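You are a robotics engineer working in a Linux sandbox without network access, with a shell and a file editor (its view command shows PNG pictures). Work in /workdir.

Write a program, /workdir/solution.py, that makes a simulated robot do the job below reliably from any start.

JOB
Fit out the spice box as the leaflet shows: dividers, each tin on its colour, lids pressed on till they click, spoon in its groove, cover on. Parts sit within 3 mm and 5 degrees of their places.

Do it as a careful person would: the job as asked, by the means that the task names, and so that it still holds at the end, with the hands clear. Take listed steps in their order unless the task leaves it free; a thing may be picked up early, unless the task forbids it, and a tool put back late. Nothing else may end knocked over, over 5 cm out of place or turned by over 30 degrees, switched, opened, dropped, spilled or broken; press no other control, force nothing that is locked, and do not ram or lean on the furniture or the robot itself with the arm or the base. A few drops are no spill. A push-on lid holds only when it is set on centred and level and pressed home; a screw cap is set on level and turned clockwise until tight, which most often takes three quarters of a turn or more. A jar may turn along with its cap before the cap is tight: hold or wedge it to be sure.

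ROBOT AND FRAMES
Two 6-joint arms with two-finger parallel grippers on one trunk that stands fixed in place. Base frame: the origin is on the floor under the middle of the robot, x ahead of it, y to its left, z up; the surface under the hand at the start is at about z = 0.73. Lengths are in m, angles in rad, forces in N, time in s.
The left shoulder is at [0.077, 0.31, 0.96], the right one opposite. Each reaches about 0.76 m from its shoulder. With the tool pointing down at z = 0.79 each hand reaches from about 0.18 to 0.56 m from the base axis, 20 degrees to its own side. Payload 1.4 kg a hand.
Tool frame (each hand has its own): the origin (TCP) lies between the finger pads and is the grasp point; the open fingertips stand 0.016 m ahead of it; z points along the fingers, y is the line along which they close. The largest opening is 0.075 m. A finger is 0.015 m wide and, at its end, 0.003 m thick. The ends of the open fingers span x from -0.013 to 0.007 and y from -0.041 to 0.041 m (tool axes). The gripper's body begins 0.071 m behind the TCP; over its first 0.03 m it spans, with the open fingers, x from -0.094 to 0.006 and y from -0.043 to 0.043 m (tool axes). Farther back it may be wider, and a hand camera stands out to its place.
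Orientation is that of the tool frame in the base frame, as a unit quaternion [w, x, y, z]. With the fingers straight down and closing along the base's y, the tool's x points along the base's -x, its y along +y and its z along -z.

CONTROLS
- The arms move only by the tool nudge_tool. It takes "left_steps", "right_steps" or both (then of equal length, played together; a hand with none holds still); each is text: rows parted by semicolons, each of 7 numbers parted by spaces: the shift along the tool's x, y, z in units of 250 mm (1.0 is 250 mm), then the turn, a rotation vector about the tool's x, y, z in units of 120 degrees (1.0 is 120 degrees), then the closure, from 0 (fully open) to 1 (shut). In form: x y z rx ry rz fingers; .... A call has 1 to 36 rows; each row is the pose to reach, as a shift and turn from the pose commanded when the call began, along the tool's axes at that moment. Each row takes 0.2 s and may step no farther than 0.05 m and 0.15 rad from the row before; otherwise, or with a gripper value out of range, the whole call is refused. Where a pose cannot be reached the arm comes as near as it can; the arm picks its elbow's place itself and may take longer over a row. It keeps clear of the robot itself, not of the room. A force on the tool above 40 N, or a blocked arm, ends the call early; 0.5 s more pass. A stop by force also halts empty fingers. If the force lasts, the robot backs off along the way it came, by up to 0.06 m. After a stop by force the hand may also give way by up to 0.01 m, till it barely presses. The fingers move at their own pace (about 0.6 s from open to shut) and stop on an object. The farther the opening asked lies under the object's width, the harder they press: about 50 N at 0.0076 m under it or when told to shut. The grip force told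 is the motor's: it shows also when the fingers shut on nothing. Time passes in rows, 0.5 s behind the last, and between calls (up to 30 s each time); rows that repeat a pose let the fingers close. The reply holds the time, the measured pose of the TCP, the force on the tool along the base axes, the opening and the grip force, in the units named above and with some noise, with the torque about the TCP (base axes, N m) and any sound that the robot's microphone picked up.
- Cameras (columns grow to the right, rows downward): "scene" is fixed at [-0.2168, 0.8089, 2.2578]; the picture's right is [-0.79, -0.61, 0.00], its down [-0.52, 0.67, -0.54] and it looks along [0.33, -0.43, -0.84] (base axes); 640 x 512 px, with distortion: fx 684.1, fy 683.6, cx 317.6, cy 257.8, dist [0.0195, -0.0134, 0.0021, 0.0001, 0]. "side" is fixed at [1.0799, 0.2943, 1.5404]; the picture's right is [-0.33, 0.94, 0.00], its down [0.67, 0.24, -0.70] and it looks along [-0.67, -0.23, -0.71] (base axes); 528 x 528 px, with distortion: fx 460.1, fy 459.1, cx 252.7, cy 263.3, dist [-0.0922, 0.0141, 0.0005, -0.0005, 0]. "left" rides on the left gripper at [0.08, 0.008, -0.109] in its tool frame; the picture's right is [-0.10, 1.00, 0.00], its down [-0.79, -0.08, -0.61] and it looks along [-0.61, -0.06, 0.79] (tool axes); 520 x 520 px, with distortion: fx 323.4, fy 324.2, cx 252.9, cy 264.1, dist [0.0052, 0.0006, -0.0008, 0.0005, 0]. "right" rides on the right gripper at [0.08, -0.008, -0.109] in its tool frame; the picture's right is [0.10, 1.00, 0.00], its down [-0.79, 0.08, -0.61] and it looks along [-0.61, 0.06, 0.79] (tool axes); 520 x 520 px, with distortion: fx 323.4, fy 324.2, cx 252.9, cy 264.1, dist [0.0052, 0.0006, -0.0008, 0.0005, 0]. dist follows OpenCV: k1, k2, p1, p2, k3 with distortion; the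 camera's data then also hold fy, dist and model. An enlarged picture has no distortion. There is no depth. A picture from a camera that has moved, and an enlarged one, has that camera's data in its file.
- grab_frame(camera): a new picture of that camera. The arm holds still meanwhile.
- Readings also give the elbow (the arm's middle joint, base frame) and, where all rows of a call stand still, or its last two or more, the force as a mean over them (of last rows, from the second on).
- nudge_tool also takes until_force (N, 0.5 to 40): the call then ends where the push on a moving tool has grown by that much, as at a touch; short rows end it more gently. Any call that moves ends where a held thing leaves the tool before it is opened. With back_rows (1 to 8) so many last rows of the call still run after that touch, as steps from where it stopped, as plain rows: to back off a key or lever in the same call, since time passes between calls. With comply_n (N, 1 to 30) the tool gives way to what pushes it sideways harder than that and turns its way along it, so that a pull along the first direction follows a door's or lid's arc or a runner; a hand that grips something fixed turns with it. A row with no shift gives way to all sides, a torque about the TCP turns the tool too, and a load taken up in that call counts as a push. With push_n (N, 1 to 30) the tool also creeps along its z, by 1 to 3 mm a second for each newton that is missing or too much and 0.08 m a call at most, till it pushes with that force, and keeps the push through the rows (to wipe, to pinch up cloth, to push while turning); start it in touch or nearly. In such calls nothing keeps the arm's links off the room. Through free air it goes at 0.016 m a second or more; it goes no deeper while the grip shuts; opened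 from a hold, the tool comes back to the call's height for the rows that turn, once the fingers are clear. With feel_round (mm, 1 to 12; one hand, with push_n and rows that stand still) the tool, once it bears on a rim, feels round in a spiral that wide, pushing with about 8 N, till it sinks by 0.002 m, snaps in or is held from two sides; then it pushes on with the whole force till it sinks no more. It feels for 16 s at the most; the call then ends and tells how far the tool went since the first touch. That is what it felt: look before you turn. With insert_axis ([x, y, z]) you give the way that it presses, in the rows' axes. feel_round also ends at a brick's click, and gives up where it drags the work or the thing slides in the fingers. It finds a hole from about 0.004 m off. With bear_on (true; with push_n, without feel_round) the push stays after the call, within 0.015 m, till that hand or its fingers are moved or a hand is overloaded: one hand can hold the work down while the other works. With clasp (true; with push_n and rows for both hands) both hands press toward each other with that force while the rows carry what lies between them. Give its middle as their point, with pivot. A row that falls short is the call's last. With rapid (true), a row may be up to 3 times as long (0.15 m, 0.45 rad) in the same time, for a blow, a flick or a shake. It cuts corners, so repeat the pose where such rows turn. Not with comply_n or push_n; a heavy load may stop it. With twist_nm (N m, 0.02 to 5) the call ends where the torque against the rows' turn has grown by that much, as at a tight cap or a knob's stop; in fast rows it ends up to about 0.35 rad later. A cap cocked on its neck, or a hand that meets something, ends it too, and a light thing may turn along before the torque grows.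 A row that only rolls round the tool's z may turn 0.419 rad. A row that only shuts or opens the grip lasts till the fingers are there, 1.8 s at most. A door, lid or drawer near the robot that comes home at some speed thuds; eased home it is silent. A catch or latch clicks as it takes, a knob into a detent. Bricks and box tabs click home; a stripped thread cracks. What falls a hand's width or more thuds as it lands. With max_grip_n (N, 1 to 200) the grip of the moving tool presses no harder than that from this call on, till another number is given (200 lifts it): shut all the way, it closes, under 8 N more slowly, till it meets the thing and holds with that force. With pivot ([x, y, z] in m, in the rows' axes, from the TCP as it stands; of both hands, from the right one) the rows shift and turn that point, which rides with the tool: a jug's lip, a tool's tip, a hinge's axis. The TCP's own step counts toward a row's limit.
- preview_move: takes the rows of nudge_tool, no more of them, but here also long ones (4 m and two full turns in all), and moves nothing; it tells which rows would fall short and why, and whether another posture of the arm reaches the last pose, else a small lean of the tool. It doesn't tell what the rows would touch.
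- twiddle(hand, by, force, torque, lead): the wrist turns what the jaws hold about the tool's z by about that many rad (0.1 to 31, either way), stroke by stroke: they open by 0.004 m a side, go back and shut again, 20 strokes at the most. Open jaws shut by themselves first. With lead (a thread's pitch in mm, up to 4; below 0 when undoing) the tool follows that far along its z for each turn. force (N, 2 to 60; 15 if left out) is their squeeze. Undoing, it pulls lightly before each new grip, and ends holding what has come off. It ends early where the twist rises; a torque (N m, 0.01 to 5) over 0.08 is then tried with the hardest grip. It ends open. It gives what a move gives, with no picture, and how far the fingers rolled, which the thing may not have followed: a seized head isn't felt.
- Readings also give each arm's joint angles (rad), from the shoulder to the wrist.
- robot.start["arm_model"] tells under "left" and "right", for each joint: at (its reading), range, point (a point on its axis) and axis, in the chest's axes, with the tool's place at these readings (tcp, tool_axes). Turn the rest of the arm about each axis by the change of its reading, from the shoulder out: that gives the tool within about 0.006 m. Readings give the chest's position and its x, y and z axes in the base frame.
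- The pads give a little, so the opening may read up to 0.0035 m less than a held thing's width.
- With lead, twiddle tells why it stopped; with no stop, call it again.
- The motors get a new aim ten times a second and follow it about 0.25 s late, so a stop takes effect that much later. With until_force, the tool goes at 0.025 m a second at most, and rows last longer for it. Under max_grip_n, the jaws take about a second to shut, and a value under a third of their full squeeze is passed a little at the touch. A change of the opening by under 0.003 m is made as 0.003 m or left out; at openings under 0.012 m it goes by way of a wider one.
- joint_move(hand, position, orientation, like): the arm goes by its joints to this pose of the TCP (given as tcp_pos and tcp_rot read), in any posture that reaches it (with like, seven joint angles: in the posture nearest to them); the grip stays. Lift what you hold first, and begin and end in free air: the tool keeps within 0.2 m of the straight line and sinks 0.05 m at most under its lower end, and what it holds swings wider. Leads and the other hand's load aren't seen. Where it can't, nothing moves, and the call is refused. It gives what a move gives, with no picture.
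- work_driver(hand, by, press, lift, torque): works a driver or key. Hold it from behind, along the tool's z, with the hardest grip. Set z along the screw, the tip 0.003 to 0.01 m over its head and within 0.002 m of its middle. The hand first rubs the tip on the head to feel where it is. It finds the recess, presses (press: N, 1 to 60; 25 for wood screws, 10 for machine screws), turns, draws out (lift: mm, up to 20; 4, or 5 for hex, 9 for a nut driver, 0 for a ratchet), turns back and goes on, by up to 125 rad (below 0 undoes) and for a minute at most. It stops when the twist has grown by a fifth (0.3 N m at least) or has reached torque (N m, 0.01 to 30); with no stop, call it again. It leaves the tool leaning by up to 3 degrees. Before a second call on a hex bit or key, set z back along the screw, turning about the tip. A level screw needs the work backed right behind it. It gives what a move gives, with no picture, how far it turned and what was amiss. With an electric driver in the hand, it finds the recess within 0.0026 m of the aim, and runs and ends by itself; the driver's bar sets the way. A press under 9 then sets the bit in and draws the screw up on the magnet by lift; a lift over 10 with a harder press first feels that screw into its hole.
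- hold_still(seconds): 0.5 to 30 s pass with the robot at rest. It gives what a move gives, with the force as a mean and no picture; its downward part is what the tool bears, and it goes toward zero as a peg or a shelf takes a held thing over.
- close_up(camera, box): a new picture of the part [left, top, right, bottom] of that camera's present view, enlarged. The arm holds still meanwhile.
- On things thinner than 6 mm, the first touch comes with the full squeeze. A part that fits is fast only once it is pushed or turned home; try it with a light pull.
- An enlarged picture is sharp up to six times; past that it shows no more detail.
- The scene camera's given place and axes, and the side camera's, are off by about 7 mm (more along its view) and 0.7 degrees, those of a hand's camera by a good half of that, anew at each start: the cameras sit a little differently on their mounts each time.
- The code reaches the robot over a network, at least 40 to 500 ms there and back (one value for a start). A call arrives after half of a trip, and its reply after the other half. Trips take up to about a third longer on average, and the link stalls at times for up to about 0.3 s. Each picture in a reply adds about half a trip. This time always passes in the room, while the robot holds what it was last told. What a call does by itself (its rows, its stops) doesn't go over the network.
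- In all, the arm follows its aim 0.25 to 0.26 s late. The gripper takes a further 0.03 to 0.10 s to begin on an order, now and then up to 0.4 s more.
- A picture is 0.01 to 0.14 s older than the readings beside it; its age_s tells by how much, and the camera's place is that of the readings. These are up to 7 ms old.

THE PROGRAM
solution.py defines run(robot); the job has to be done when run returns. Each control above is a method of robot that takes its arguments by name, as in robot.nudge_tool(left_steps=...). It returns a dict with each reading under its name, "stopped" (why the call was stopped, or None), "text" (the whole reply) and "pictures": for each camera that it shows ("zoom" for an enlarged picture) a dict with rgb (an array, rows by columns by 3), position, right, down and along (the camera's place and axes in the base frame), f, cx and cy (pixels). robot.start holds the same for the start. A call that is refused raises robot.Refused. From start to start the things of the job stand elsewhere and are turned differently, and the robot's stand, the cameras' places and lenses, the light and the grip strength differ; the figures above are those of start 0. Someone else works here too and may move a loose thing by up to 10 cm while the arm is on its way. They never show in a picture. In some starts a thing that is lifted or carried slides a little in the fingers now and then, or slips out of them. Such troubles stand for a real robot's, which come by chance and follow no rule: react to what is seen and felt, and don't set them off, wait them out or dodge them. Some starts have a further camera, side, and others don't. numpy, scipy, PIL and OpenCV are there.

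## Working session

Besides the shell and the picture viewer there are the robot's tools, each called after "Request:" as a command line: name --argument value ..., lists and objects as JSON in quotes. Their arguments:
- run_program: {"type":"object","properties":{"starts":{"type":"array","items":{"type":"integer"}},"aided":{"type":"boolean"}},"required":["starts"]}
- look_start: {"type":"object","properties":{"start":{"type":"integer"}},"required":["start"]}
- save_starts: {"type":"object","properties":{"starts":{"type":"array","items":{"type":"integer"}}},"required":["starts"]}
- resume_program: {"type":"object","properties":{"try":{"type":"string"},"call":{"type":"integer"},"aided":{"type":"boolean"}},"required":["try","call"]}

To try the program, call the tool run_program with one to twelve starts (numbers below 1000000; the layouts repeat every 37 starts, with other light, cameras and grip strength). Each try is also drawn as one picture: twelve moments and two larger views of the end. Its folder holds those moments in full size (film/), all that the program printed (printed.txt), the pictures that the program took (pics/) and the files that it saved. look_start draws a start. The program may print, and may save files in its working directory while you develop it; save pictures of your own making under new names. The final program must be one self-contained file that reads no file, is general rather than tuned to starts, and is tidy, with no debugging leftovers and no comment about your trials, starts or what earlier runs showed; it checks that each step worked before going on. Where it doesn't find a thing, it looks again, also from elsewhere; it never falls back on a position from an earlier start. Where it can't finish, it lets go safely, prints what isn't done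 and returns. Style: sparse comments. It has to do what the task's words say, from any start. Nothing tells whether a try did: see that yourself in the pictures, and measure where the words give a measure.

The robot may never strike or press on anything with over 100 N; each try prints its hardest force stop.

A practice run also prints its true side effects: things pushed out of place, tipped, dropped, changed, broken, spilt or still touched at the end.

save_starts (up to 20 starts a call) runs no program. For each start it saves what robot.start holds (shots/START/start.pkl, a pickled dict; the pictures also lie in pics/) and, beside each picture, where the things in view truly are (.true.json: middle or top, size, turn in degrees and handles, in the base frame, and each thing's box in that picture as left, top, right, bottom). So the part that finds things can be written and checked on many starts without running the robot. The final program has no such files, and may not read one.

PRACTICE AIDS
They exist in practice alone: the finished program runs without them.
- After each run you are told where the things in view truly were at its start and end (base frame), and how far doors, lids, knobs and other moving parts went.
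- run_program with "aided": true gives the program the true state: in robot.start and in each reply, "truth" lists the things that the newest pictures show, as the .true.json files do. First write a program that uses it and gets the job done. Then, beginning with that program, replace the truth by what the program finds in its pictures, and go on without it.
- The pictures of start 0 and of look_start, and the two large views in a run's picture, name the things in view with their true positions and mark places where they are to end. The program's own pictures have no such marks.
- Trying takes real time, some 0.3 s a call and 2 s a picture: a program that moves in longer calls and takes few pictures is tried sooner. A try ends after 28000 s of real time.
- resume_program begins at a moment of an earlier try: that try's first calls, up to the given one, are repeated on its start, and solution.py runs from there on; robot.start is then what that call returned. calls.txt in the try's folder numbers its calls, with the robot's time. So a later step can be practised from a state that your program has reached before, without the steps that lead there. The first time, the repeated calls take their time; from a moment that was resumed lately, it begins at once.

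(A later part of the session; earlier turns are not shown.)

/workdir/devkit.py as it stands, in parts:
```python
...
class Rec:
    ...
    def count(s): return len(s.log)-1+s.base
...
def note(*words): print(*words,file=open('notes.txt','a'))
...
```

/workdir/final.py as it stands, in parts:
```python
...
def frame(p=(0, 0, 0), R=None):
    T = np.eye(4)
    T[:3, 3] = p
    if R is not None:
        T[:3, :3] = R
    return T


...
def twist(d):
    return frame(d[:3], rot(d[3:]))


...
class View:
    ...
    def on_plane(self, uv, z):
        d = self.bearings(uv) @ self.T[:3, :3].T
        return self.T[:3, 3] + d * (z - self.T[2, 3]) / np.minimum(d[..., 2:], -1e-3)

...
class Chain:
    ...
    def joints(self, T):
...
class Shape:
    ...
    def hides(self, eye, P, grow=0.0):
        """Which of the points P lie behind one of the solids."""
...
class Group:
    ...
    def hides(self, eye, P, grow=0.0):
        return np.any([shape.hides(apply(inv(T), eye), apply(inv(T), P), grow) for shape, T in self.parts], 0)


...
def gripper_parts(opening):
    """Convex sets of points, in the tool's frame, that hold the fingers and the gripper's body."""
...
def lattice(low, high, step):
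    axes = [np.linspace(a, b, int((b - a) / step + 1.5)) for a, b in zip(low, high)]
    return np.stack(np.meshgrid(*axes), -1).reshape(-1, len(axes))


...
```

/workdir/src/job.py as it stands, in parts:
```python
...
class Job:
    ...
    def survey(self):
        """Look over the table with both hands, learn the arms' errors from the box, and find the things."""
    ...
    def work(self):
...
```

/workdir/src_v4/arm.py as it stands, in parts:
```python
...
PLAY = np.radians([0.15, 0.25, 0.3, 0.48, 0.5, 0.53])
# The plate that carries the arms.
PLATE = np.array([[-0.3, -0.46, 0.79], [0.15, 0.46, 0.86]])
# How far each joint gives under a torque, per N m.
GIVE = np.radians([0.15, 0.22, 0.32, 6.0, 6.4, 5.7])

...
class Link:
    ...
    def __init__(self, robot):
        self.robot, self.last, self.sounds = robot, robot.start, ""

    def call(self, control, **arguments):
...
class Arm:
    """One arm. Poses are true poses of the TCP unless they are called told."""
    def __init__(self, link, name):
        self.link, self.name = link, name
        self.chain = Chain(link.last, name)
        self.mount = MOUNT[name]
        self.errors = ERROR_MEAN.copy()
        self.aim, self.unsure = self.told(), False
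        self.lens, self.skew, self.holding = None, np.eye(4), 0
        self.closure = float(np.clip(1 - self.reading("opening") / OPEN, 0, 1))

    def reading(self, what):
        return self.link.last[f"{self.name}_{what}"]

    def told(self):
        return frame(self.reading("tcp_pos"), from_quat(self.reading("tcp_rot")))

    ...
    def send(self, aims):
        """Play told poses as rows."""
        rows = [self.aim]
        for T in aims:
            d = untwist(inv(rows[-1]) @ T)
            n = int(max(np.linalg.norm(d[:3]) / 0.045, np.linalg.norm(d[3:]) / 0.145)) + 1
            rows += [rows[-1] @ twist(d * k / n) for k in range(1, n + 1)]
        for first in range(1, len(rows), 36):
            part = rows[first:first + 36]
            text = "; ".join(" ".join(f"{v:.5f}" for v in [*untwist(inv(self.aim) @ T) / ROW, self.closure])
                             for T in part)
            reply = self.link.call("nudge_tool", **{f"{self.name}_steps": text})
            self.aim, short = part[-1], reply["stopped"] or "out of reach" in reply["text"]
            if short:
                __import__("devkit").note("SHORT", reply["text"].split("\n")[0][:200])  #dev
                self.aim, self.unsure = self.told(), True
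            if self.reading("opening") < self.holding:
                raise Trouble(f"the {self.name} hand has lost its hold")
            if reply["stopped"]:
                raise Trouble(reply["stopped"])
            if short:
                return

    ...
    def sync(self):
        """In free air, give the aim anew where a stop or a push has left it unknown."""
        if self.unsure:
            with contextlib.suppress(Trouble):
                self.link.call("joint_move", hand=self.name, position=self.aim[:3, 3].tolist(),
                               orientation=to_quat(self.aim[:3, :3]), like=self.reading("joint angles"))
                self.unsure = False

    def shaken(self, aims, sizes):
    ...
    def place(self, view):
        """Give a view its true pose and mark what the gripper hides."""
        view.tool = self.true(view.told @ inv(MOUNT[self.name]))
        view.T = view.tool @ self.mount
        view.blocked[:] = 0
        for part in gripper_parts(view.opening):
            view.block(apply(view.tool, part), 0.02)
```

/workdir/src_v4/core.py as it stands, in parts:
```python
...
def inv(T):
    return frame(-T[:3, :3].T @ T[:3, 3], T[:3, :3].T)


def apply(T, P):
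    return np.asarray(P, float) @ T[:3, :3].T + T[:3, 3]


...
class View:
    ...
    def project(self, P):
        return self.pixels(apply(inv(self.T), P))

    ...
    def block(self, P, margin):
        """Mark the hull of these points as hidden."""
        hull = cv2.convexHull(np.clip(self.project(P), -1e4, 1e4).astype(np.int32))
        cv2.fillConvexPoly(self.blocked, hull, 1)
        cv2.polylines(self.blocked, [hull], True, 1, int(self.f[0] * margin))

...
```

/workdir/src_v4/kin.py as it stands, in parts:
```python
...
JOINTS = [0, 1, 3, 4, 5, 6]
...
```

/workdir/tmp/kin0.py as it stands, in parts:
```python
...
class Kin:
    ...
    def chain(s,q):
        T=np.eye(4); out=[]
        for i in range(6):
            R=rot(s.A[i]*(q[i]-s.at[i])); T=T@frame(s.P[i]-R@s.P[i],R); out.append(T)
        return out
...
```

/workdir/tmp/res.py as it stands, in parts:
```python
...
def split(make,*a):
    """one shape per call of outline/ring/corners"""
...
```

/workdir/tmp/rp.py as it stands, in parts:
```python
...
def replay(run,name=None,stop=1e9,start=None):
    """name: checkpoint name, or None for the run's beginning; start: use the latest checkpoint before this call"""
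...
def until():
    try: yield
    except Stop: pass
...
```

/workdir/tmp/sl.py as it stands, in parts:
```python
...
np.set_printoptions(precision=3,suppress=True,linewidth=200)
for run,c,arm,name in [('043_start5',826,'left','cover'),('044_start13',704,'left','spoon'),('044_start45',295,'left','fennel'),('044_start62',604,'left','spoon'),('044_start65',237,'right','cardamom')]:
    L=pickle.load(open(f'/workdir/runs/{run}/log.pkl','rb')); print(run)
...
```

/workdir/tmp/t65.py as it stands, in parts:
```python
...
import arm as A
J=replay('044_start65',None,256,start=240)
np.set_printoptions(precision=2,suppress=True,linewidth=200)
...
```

```bash
cd /workdir; sed -n 60,146p src/core.py; cat src/calib.py | head -30; cat tmp/ev2.py | head -60
```

```text
    return float(np.arctan2(T[1, 0], T[0, 0]))


def tilt_of(T):
    return float(np.arccos(np.clip(abs(T[2, 2]), 0, 1)))


def upright(T, pitched=False):
    """T without its tilt, or with no other tilt than that of its x axis."""
    return flat(*T[:3, 3], yaw_of(T)) @ frame(R=rot([0, -np.arcsin(T[2, 0]) * pitched, 0]))


def orthonormal(R):
    U, _, Vt = np.linalg.svd(R)
    return U @ Vt


def from_quat(q):
    return Rotation.from_quat([q[1], q[2], q[3], q[0]]).as_matrix()


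def to_quat(R):
    x, y, z, w = Rotation.from_matrix(R).as_quat()
    return [float(w), float(x), float(y), float(z)]


class View:
    """A picture with its lens and the camera's pose T in the base frame."""

    def __init__(self, pic):
        self.rgb = np.asarray(pic["rgb"])
        self.img = self.rgb.astype(np.float32)
        self.h, self.w = self.rgb.shape[:2]
        self.f = np.array([pic["f"], pic.get("fy", pic["f"])], float)
        self.c = np.array([pic["cx"], pic["cy"]], float)
        self.dist = np.array(pic.get("dist", np.zeros(5)), float)
        axes = np.column_stack([pic["right"], pic["down"], pic["along"]])
        self.told = frame(pic["position"], orthonormal(axes))
        self.T = self.told
        self.blocked = np.zeros((self.h, self.w), np.uint8)
        self.tones = None

    def pixels(self, Pc):
        """Pixels of points given in the camera's frame."""
        xy = Pc[..., :2] / np.maximum(Pc[..., 2:], 1e-4)
        if self.dist.any():
            k1, k2, p1, p2, k3 = self.dist
            x, y = xy[..., 0], xy[..., 1]
            r2 = np.minimum(x * x + y * y, 2.0)
            s = 1 + r2 * (k1 + r2 * (k2 + r2 * k3))
            xy = np.stack([x * s + 2 * p1 * x * y + p2 * (r2 + 2 * x * x),
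                           y * s + p1 * (r2 + 2 * y * y) + 2 * p2 * x * y], -1)
        return xy * self.f + self.c

    def project(self, P):
        return self.pixels(apply(inv(self.T), P))

    def bearings(self, uv):
        uv = np.asarray(uv, float)
        xy = (uv - self.c) / self.f
        for _ in range(6 if self.dist.any() else 0):
            xy = xy + (uv - self.pixels(np.concatenate([xy, np.ones_like(xy[..., :1])], -1))) / self.f
        return np.concatenate([xy, np.ones_like(xy[..., :1])], -1)

    def on_plane(self, uv, z):
        d = self.bearings(uv) @ self.T[:3, :3].T
        return self.T[:3, 3] + d * (z - self.T[2, 3]) / np.minimum(d[..., 2:], -1e-3)

    def clear(self, uv):
        """Which pixels lie in the picture and not behind the gripper."""
        u, v = np.clip(uv[..., 0], 0, self.w - 1).astype(int), np.clip(uv[..., 1], 0, self.h - 1).astype(int)
        return (u > 1) & (u < self.w - 3) & (v > 1) & (v < self.h - 3) & (self.blocked[v, u] == 0)

    def block(self, P, margin):
        """Mark the hull of these points as hidden."""
        hull = cv2.convexHull(np.clip(self.project(P), -1e4, 1e4).astype(np.int32))
        cv2.fillConvexPoly(self.blocked, hull, 1)
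        cv2.polylines(self.blocked, [hull], True, 1, int(self.f[0] * margin))

    def sample(self, uv, img=None):
        img = self.img if img is None else img
        uv = np.asarray(uv, np.float32)
        n = uv.size // 2
        grid = np.zeros((max(1, -(-n // 1024)) * 1024, 2), np.float32)
        grid[:n] = uv.reshape(-1, 2)
        out = cv2.remap(img, grid.reshape(-1, 1024, 2), None, cv2.INTER_LINEAR, borderMode=cv2.BORDER_REPLICATE)
        return out.reshape((-1,) + img.shape[2:])[:n].reshape(uv.shape[:-1] + img.shape[2:])
from arm import *  #dev
from find import *  #dev

BOX = box_shape()
LEVEL = [0, 1, 5]


def find_mount(arm, views):
    """Set where the camera sits on the gripper, from the outline of the open fingers."""
    for view in views:
        view.T, view.blocked[:] = MOUNT[arm.name], 0
        view.blocked[355:] = 1
    fit = Fit(views, finger_shape(views[0].opening), np.eye(4), [0.004] * 3 + [0.004] * 3,
              search=[0.013, 0.009, 0.013, 0, 0, 0])
    if fit.support > 0.5:
        arm.mount = inv(fit.T) @ MOUNT[arm.name]
    for view in views:
        arm.place(view)
    return fit.support


def sight_box(view, area=AREA):
    """The empty box in one view of an arm whose errors may still be unknown."""
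    score, x, y, yaw = Plan([view], area, 0.006).seek(BOX_PATTERN, np.arange(60) * np.pi / 30)[0]
    if score < 0.4:
        return None
    fit = Fit([view], BOX, flat(x, y, TABLE + FLOOR, yaw), [0.02] * 3 + [0.05] * 3,
              reach=(0.012, 0.008, 0.005, 0.003, 0.002, 0.0015))
    return fit if fit.support > 0.6 and fit.count > 120 else None

from tmp.ev import *
_cache={}
def views_of(s):
    k=(s['run'],s['c'])
    if k not in _cache:
        V=load(s)
        for v in V: v.img=None
        _cache[k]=V
    V=[__import__('copy').copy(v) for v in _cache[k]]
    for v in V: v.img=v.rgb.astype(np.float32)
    return V
def ev(tag,box=box_shape,tin=tin_shape,lid=lid_shape,step=2,divs=1,riders=1,sig=([.003]*3+[.01]*3),reach=(0.003,0.0015,0.001),both=False,kinds=('tin','lid'),fine=FINE):
    box,lid,tin=box(),lid(),{c:tin(c) for c in SPOTS}; E=[]
    for s in S[::step]:
        its=items(s)
        if not its or 'divider' in s['name'] or not any(i[0] in kinds for i in its): continue
        V=views_of(s); sc=scene(s,its,tin,lid)
        for v in V:
            g=Group([(box,np.eye(4))]+DIV*divs+sc*riders)
            f=Fit([v],g,np.eye(4),sig,DIV*(1-divs)+sc*(1-riders),None,reach); v.T=inv(f.T)@v.T
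        for kind,c,T,t in its:
            if t is None or kind not in kinds: continue
            oth=[(box,np.eye(4))]+DIV+scene(s,its,tin,lid,c); row=[]
            sh=tin[c] if kind=='tin' else Group([(lid,np.eye(4))]+[(tin[c],flat(0,0,-NECK))]*both)
            for sg,se in(([.002,.002,.00005,.0005,.0005,.001],[.003,.003,0,0,0,0]),([.005,.005,.005,.03,.03,.001],[.004,.004,.004,0,0,0])):
                f=Fit(V,sh,T,sg,oth,se,fine,.03)
                row+=list((f.T[:3,3]-np.r_[t,T[2,3]])*1e3 if f.count>25 and f.support>.4 else [np.nan]*3)+[f.support]
            E.append((kind,s['run'],s['c'],c,row,[unit(v.T[:2,3]-t) for v in V]))
    for kind in kinds:
        A=np.array([e[4] for e in E if e[0]==kind]); D=np.array([e[5] for e in E if e[0]==kind]); txt=''
        for k,n in enumerate(('fixed','free')):
            a=A[:,4*k:4*k+2]; r=np.hypot(*a.T); ok=~np.isnan(r); d=unit(D.sum(1))
            txt+=' | %s n%d/%d sup %.2f tow %5.2f rms %.2f p95 %.2f max %.1f'%(n,ok.sum(),len(ok),A[:,4*k+3].mean(),np.nanmean(np.sum(a*d,1)),np.sqrt(np.nanmean(r**2)),np.nanpercentile(r,95),np.nanmax(r))
        print(tag.ljust(12),kind,txt,'z %.2f ±%.2f'%(np.nanmean(A[:,6]),np.nanstd(A[:,6])),flush=True)
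    return E
def mtin(outer=(ANY,ANY),top=.0315,mouth=.0212,r=.02236,z=.042,wall=True,wr=.02367,shoulder=None):
    def make(colour):
        s = Shape()
        label = LIGHTER if colour == "black" else contrast(colour, "table")
        s.ring(0.02367, 0.0075, crease=label, face="band", n=36)
        s.ring(0.02367, top, crease=-label if shoulder is None else shoulder(colour), face="band", n=36)
        if wall: s.walls.append((wr, 0.008, 0.03, label))
        if mouth: s.ring(mouth, z, crease=LIGHTER, rim=-LIGHTER, face="mouth")
        if outer: s.ring(r, z, rim=outer[0], crease=outer[1])
        s.drums += [(0.022, 0, 0.0417), (0.0234, 0, 0.0345)]
        return s
    return make
def mlid(r=.02456,z=.0085,foot=.006,rim=WARMER,crease=-LIGHTER,low=None):
    def make():
        s = Shape()
        s.ring(r, z, rim=rim, crease=crease, n=80)
        s.ring(0.00715, 0.0233, rim=LIGHTER, n=24)
        if foot: s.ring(foot, 0.0085, rim=LIGHTER, face="foot", n=16)
        s.walls.append((0.00715, 0.018, 0.023, LIGHTER))
        if low is not None: s.ring(r,0,rim=low,face='foot',n=48)
        s.drums += [(0.0056, 0.008, 0.017), (0.007, 0.017, 0.023), (0.0245, 0, 0.0082)]
        return s
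    return make
def mbox(crease=.027,ctrust=.3,foot=.6,mouth=(.0877,.0578,.028),mtrust=.3,groove=.3,lipt=.6,sh=.6,corn=.6):
    def make():
```

```bash
cd /workdir; cat > tmp/e6.py <<'EOF'
from tmp.ed import *
sub('core.py','''        hull = cv2.convexHull(np.clip(self.project(P), -1e4, 1e4).astype(np.int32))
        cv2.fillConvexPoly(self.blocked, hull, 1)
        cv2.polylines(self.blocked, [hull], True, 1, int(self.f[0] * margin))
''','''        P = apply(inv(self.T), P)
        P = P[P[:, 2] > 0.03 * np.hypot(P[:, 0], P[:, 1])]
        if len(P):
            hull = cv2.convexHull((P[:, :2] / P[:, 2:] * self.f + self.c).astype(np.int32))
            cv2.fillConvexPoly(self.blocked, hull, 1)
            cv2.polylines(self.blocked, [hull], True, 1, int(self.f[0] * margin))
''')
sub('arm.py','''        """Give a view its true pose and mark what the gripper hides."""''','''        """Give a view its true pose and mark what the gripper and the plate hide."""''')
sub('arm.py','''        for part in gripper_parts(view.opening):
            view.block(apply(view.tool, part), 0.02)
''','''        for part in gripper_parts(view.opening):
            view.block(apply(view.tool, part), 0.02)
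        view.block(PLATE_POINTS, 0.02)
''')
sub('arm.py','''PLATE = np.array([[-0.3, -0.46, 0.79], [0.15, 0.46, 0.86]])
''','''PLATE = np.array([[-0.3, -0.46, 0.79], [0.15, 0.46, 0.86]])
PLATE_POINTS = lattice(*PLATE, 0.02)
''')
sub('arm.py','''            if short:
                __import__("devkit").note("SHORT", reply["text"].split("\\n")[0][:200])  #dev
                self.aim, self.unsure = self.told(), True
''','''            if short:
                __import__("devkit").note("SHORT", reply["text"].split("\\n")[0][:200])  #dev
                self.aim = self.told()
                self.link.unsure |= {"left", "right"} if reply["stopped"] else {self.name}
''')
sub('arm.py','''        self.robot, self.last, self.sounds = robot, robot.start, ""
''','''        self.robot, self.last, self.sounds, self.unsure = robot, robot.start, "", set()
''')
sub('arm.py','''        self.aim, self.unsure = self.told(), False
''','''        self.aim = self.told()
''')
sub('arm.py','''        if self.unsure:
            with''','''        astray = np.abs(self.chain.joints(self.aim) - np.array(self.reading("joint angles"))[JOINTS]) / PLAY
        if self.name in self.link.unsure or astray.max() > 5:
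            __import__("devkit").note("  sync", self.name, self.name in self.link.unsure, astray)  #dev
            with''')
sub('arm.py','''                self.unsure = False
''','''                self.link.unsure.discard(self.name)
''')
EOF
./py tmp/e6.py; grep -n "unsure" src/*.py *.py | grep -v "^final"; cat > tmp/pl.py <<'EOF'
from tmp.rp import *
import arm as A
ims=[]
look=A.Arm.look
def lk(self,box=None):
    v=look(self,box); c=self.link.robot.count()
    if c in WANT:
        im=v.rgb[:,:,::-1].copy(); im=(255*(im/255)**.6).astype(np.uint8); cs,_=cv2.findContours(v.blocked,cv2.RETR_LIST,cv2.CHAIN_APPROX_NONE); cv2.drawContours(im,cs,-1,(0,255,0),1); cv2.putText(im,str(c),(5,15),0,.5,(0,255,255)); ims.append(im); print(c,v.T[:3,3]*1e3)
    return v
A.Arm.look=lk
for run,st,WANT in (('044_start65',160,(163,165)),('044_start62',235,(241,))):
    J=replay(run,None,max(WANT)+1,start=st)
    with until(): J.work()
for run,WANT in (('044_start65',(5,7,9)),):
    J=replay(run,None,12)
    with until(): J.survey()
ims+=[0*ims[0]]*(6-len(ims))
cv2.imwrite('/workdir/tmp/v.png',np.vstack([np.hstack(ims[:3]),np.hstack(ims[3:6])]))
EOF
./py tmp/pl.py
```

```text
src/arm.py:38:        self.robot, self.last, self.sounds, self.unsure = robot, robot.start, "", set()
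src/arm.py:163:                self.link.unsure |= {"left", "right"} if reply["stopped"] else {self.name}
src/arm.py:180:        if self.name in self.link.unsure or astray.max() > 5:
src/arm.py:181:            __import__("devkit").note("  sync", self.name, self.name in self.link.unsure, astray)  #dev
src/arm.py:185:                self.link.unsure.discard(self.name)
163 [143.2  79.6 924.7]
165 [141.6  78.  889.4]
241 [227.   89.6 912.1]
5 [ 276.5  396.2 1068.5]
7 [ 247.4  377.6 1092.7]
9 [ 243.8  227.3 1094.5]
```

View /workdir/tmp/v.png

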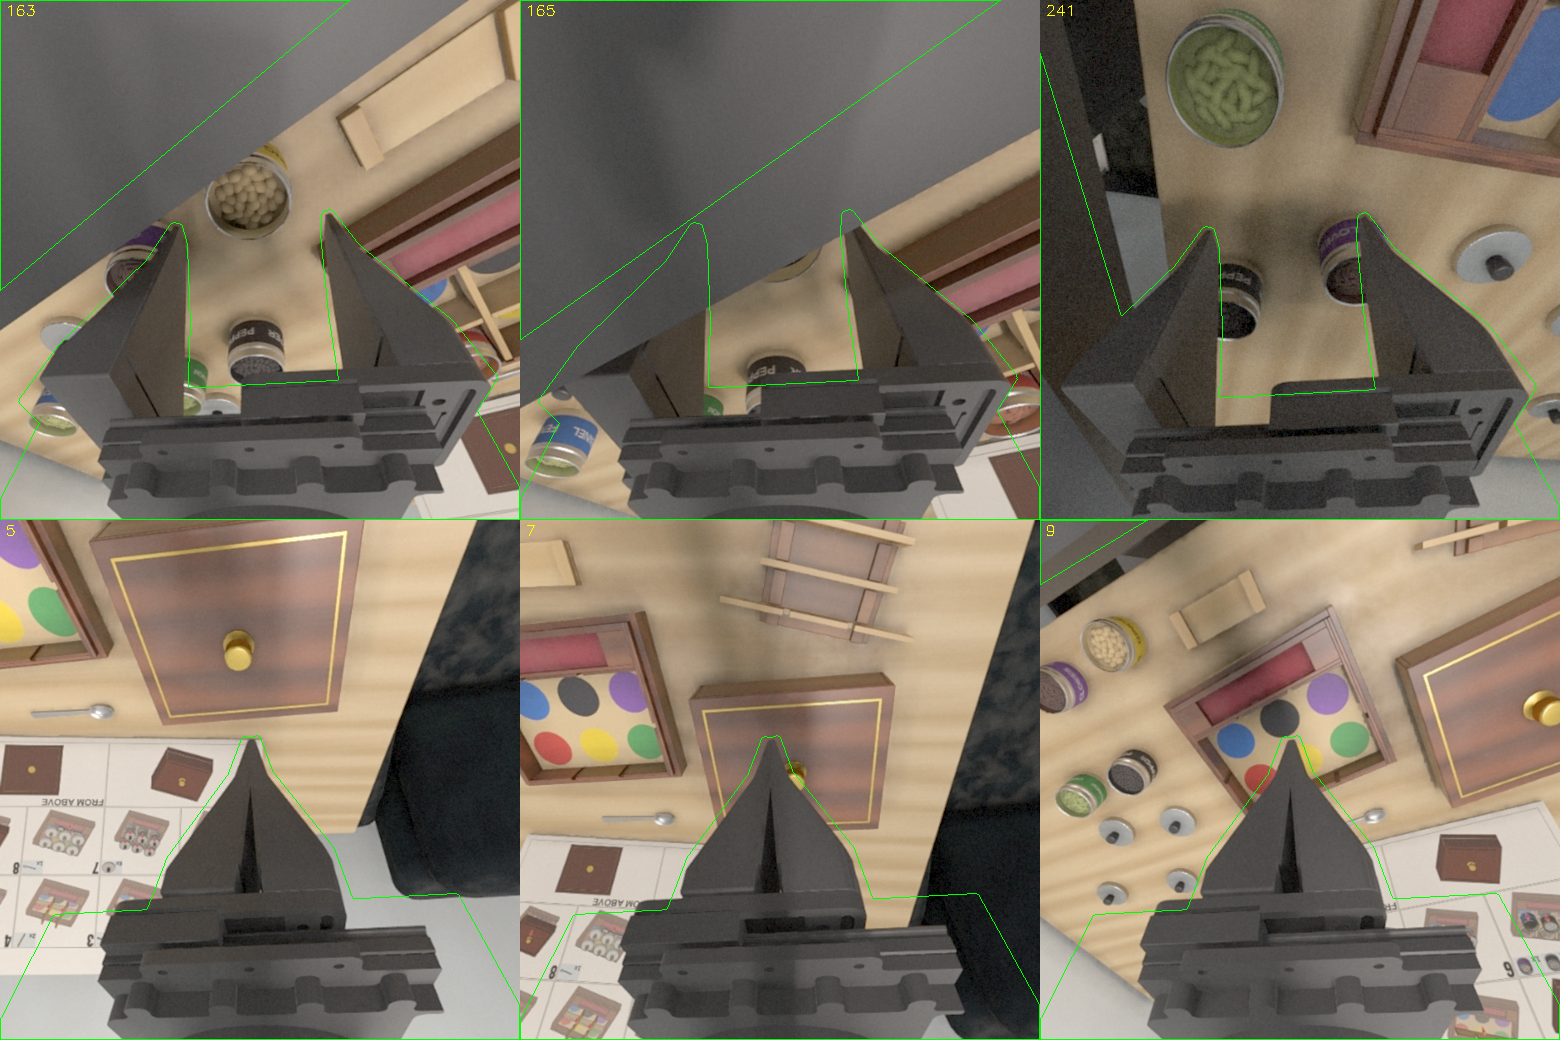

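```bash
cd /workdir; cat > tmp/pl2.py <<'EOF'
from tmp.rp import *
import arm as A
V={}
look=A.Arm.look
def lk(self,box=None):
    v=look(self,box); c=self.link.robot.count()
    if c in WANT: V[c]=v
    return v
A.Arm.look=lk
for run,st,WANT in (('044_start65',160,(163,165)),):
    J=replay(run,None,max(WANT)+1,start=st)
    with until(): J.work()
a=J.arms[0]; foot=frame(a.chain.point[0]); M=foot@twist(np.r_[a.errors[10:],0])@inv(foot); print(a.errors[10:]*1e3,a.chain.point[0])
for z in (.85,.86,.87,.88):
  print(z,end=' ')
  for c,uv in ((163,[[110,262],[400,60]]),(165,[[190,312],[519,128]])):
    v=V[c]; T=v.T; v.T=inv(M)@T; print((v.on_plane(np.array(uv),z)[:,:2]*1e3).tolist().__repr__()[:0],np.round(v.on_plane(np.array(uv),z)[:,0]*1e3,1),end=' '); v.T=T
  print()
EOF
./py tmp/pl2.py
```

```text
[ -6.1   0.4  -1.6   3.5 -18.5] [0.1 0.3 0.9]
0.85  [170.  170.8]  [173.8 173.1] 
0.86  [167.2 168. ]  [167.2 166.6] 
0.87  [164.5 165.2]  [160.6 160.2] 
0.88  [161.8 162.3]  [154.  153.8] 
```

```bash
cd /workdir; ls; wc -l src/*.py; cat pipeline.py; cat build.py
```

```text
__pycache__
aims.py
build.py
ck
ck_old
dev0.py
dev1.py
devkit.py
dry.py
dv.py
final.py
lg.py
off.py
pics
pipeline.py
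py
runs
shots
solution.py
src
src_v1
src_v2
src_v3
src_v4
start0
tmp
   279 src/arm.py
    57 src/calib.py
   149 src/core.py
   107 src/find.py
   217 src/fit.py
   151 src/grasps.py
   780 src/job.py
    80 src/kin.py
    14 src/main.py
    48 src/plan0.py
   171 src/shapes.py
   187 src/things.py
    51 src/tones.py
  2291 total
import sys; sys.path.insert(0,'/workdir')
from devkit import *
from job import *
@harness
def run(R):
    J=begin(R)
    try: J.work()
    except Trouble as t: print('STOPPED',t)
    J.leave()
    print('left:',[t.name for t in J.world.todo()])
import re
HEAD='''"""Fit out the spice box: dividers, tins, lids, spoon and cover.

Things are found by their colours and then placed exactly by fitting their edges in the hand cameras' pictures.
One hand carries each part while the other one's camera watches it go into the box.
"""
'''
PARTS=[('core','Geometry and pictures'),('kin','Kinematics'),('fit','Fitting shapes to pictures'),('tones','Colours'),('shapes','Shapes'),
 ('find','Seeking things'),('things','The things on the table'),('arm','Moving an arm'),('calib','Calibration'),('plan0','Poses to look from'),('grasps','Grasps'),('job','The job'),('main',None)]
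out=HEAD
for k,(name,title) in enumerate(PARTS):
    lines=[l for l in open(f'/workdir/src/{name}.py').read().split('\n') if not l.rstrip().endswith('#dev')]
    text='\n'.join(lines).strip('\n')+'\n'
    if k==0:
        i=text.index('\nUP ='); out+=text[:i]+f'\n# {title}\n'+text[i:]
    else:
        out+='\n\n'+(f'# {title}\n\n' if title else '')+text
out=re.sub(r'\n{4,}','\n\n\n',out)
assert '#dev' not in out and 'note(' not in out and 'self.said' not in out
compile(out,'solution.py','exec'); open('/workdir/final.py','w').write(out); print(out.count('\n'),'lines; longest',max(map(len,out.split('\n'))))
```

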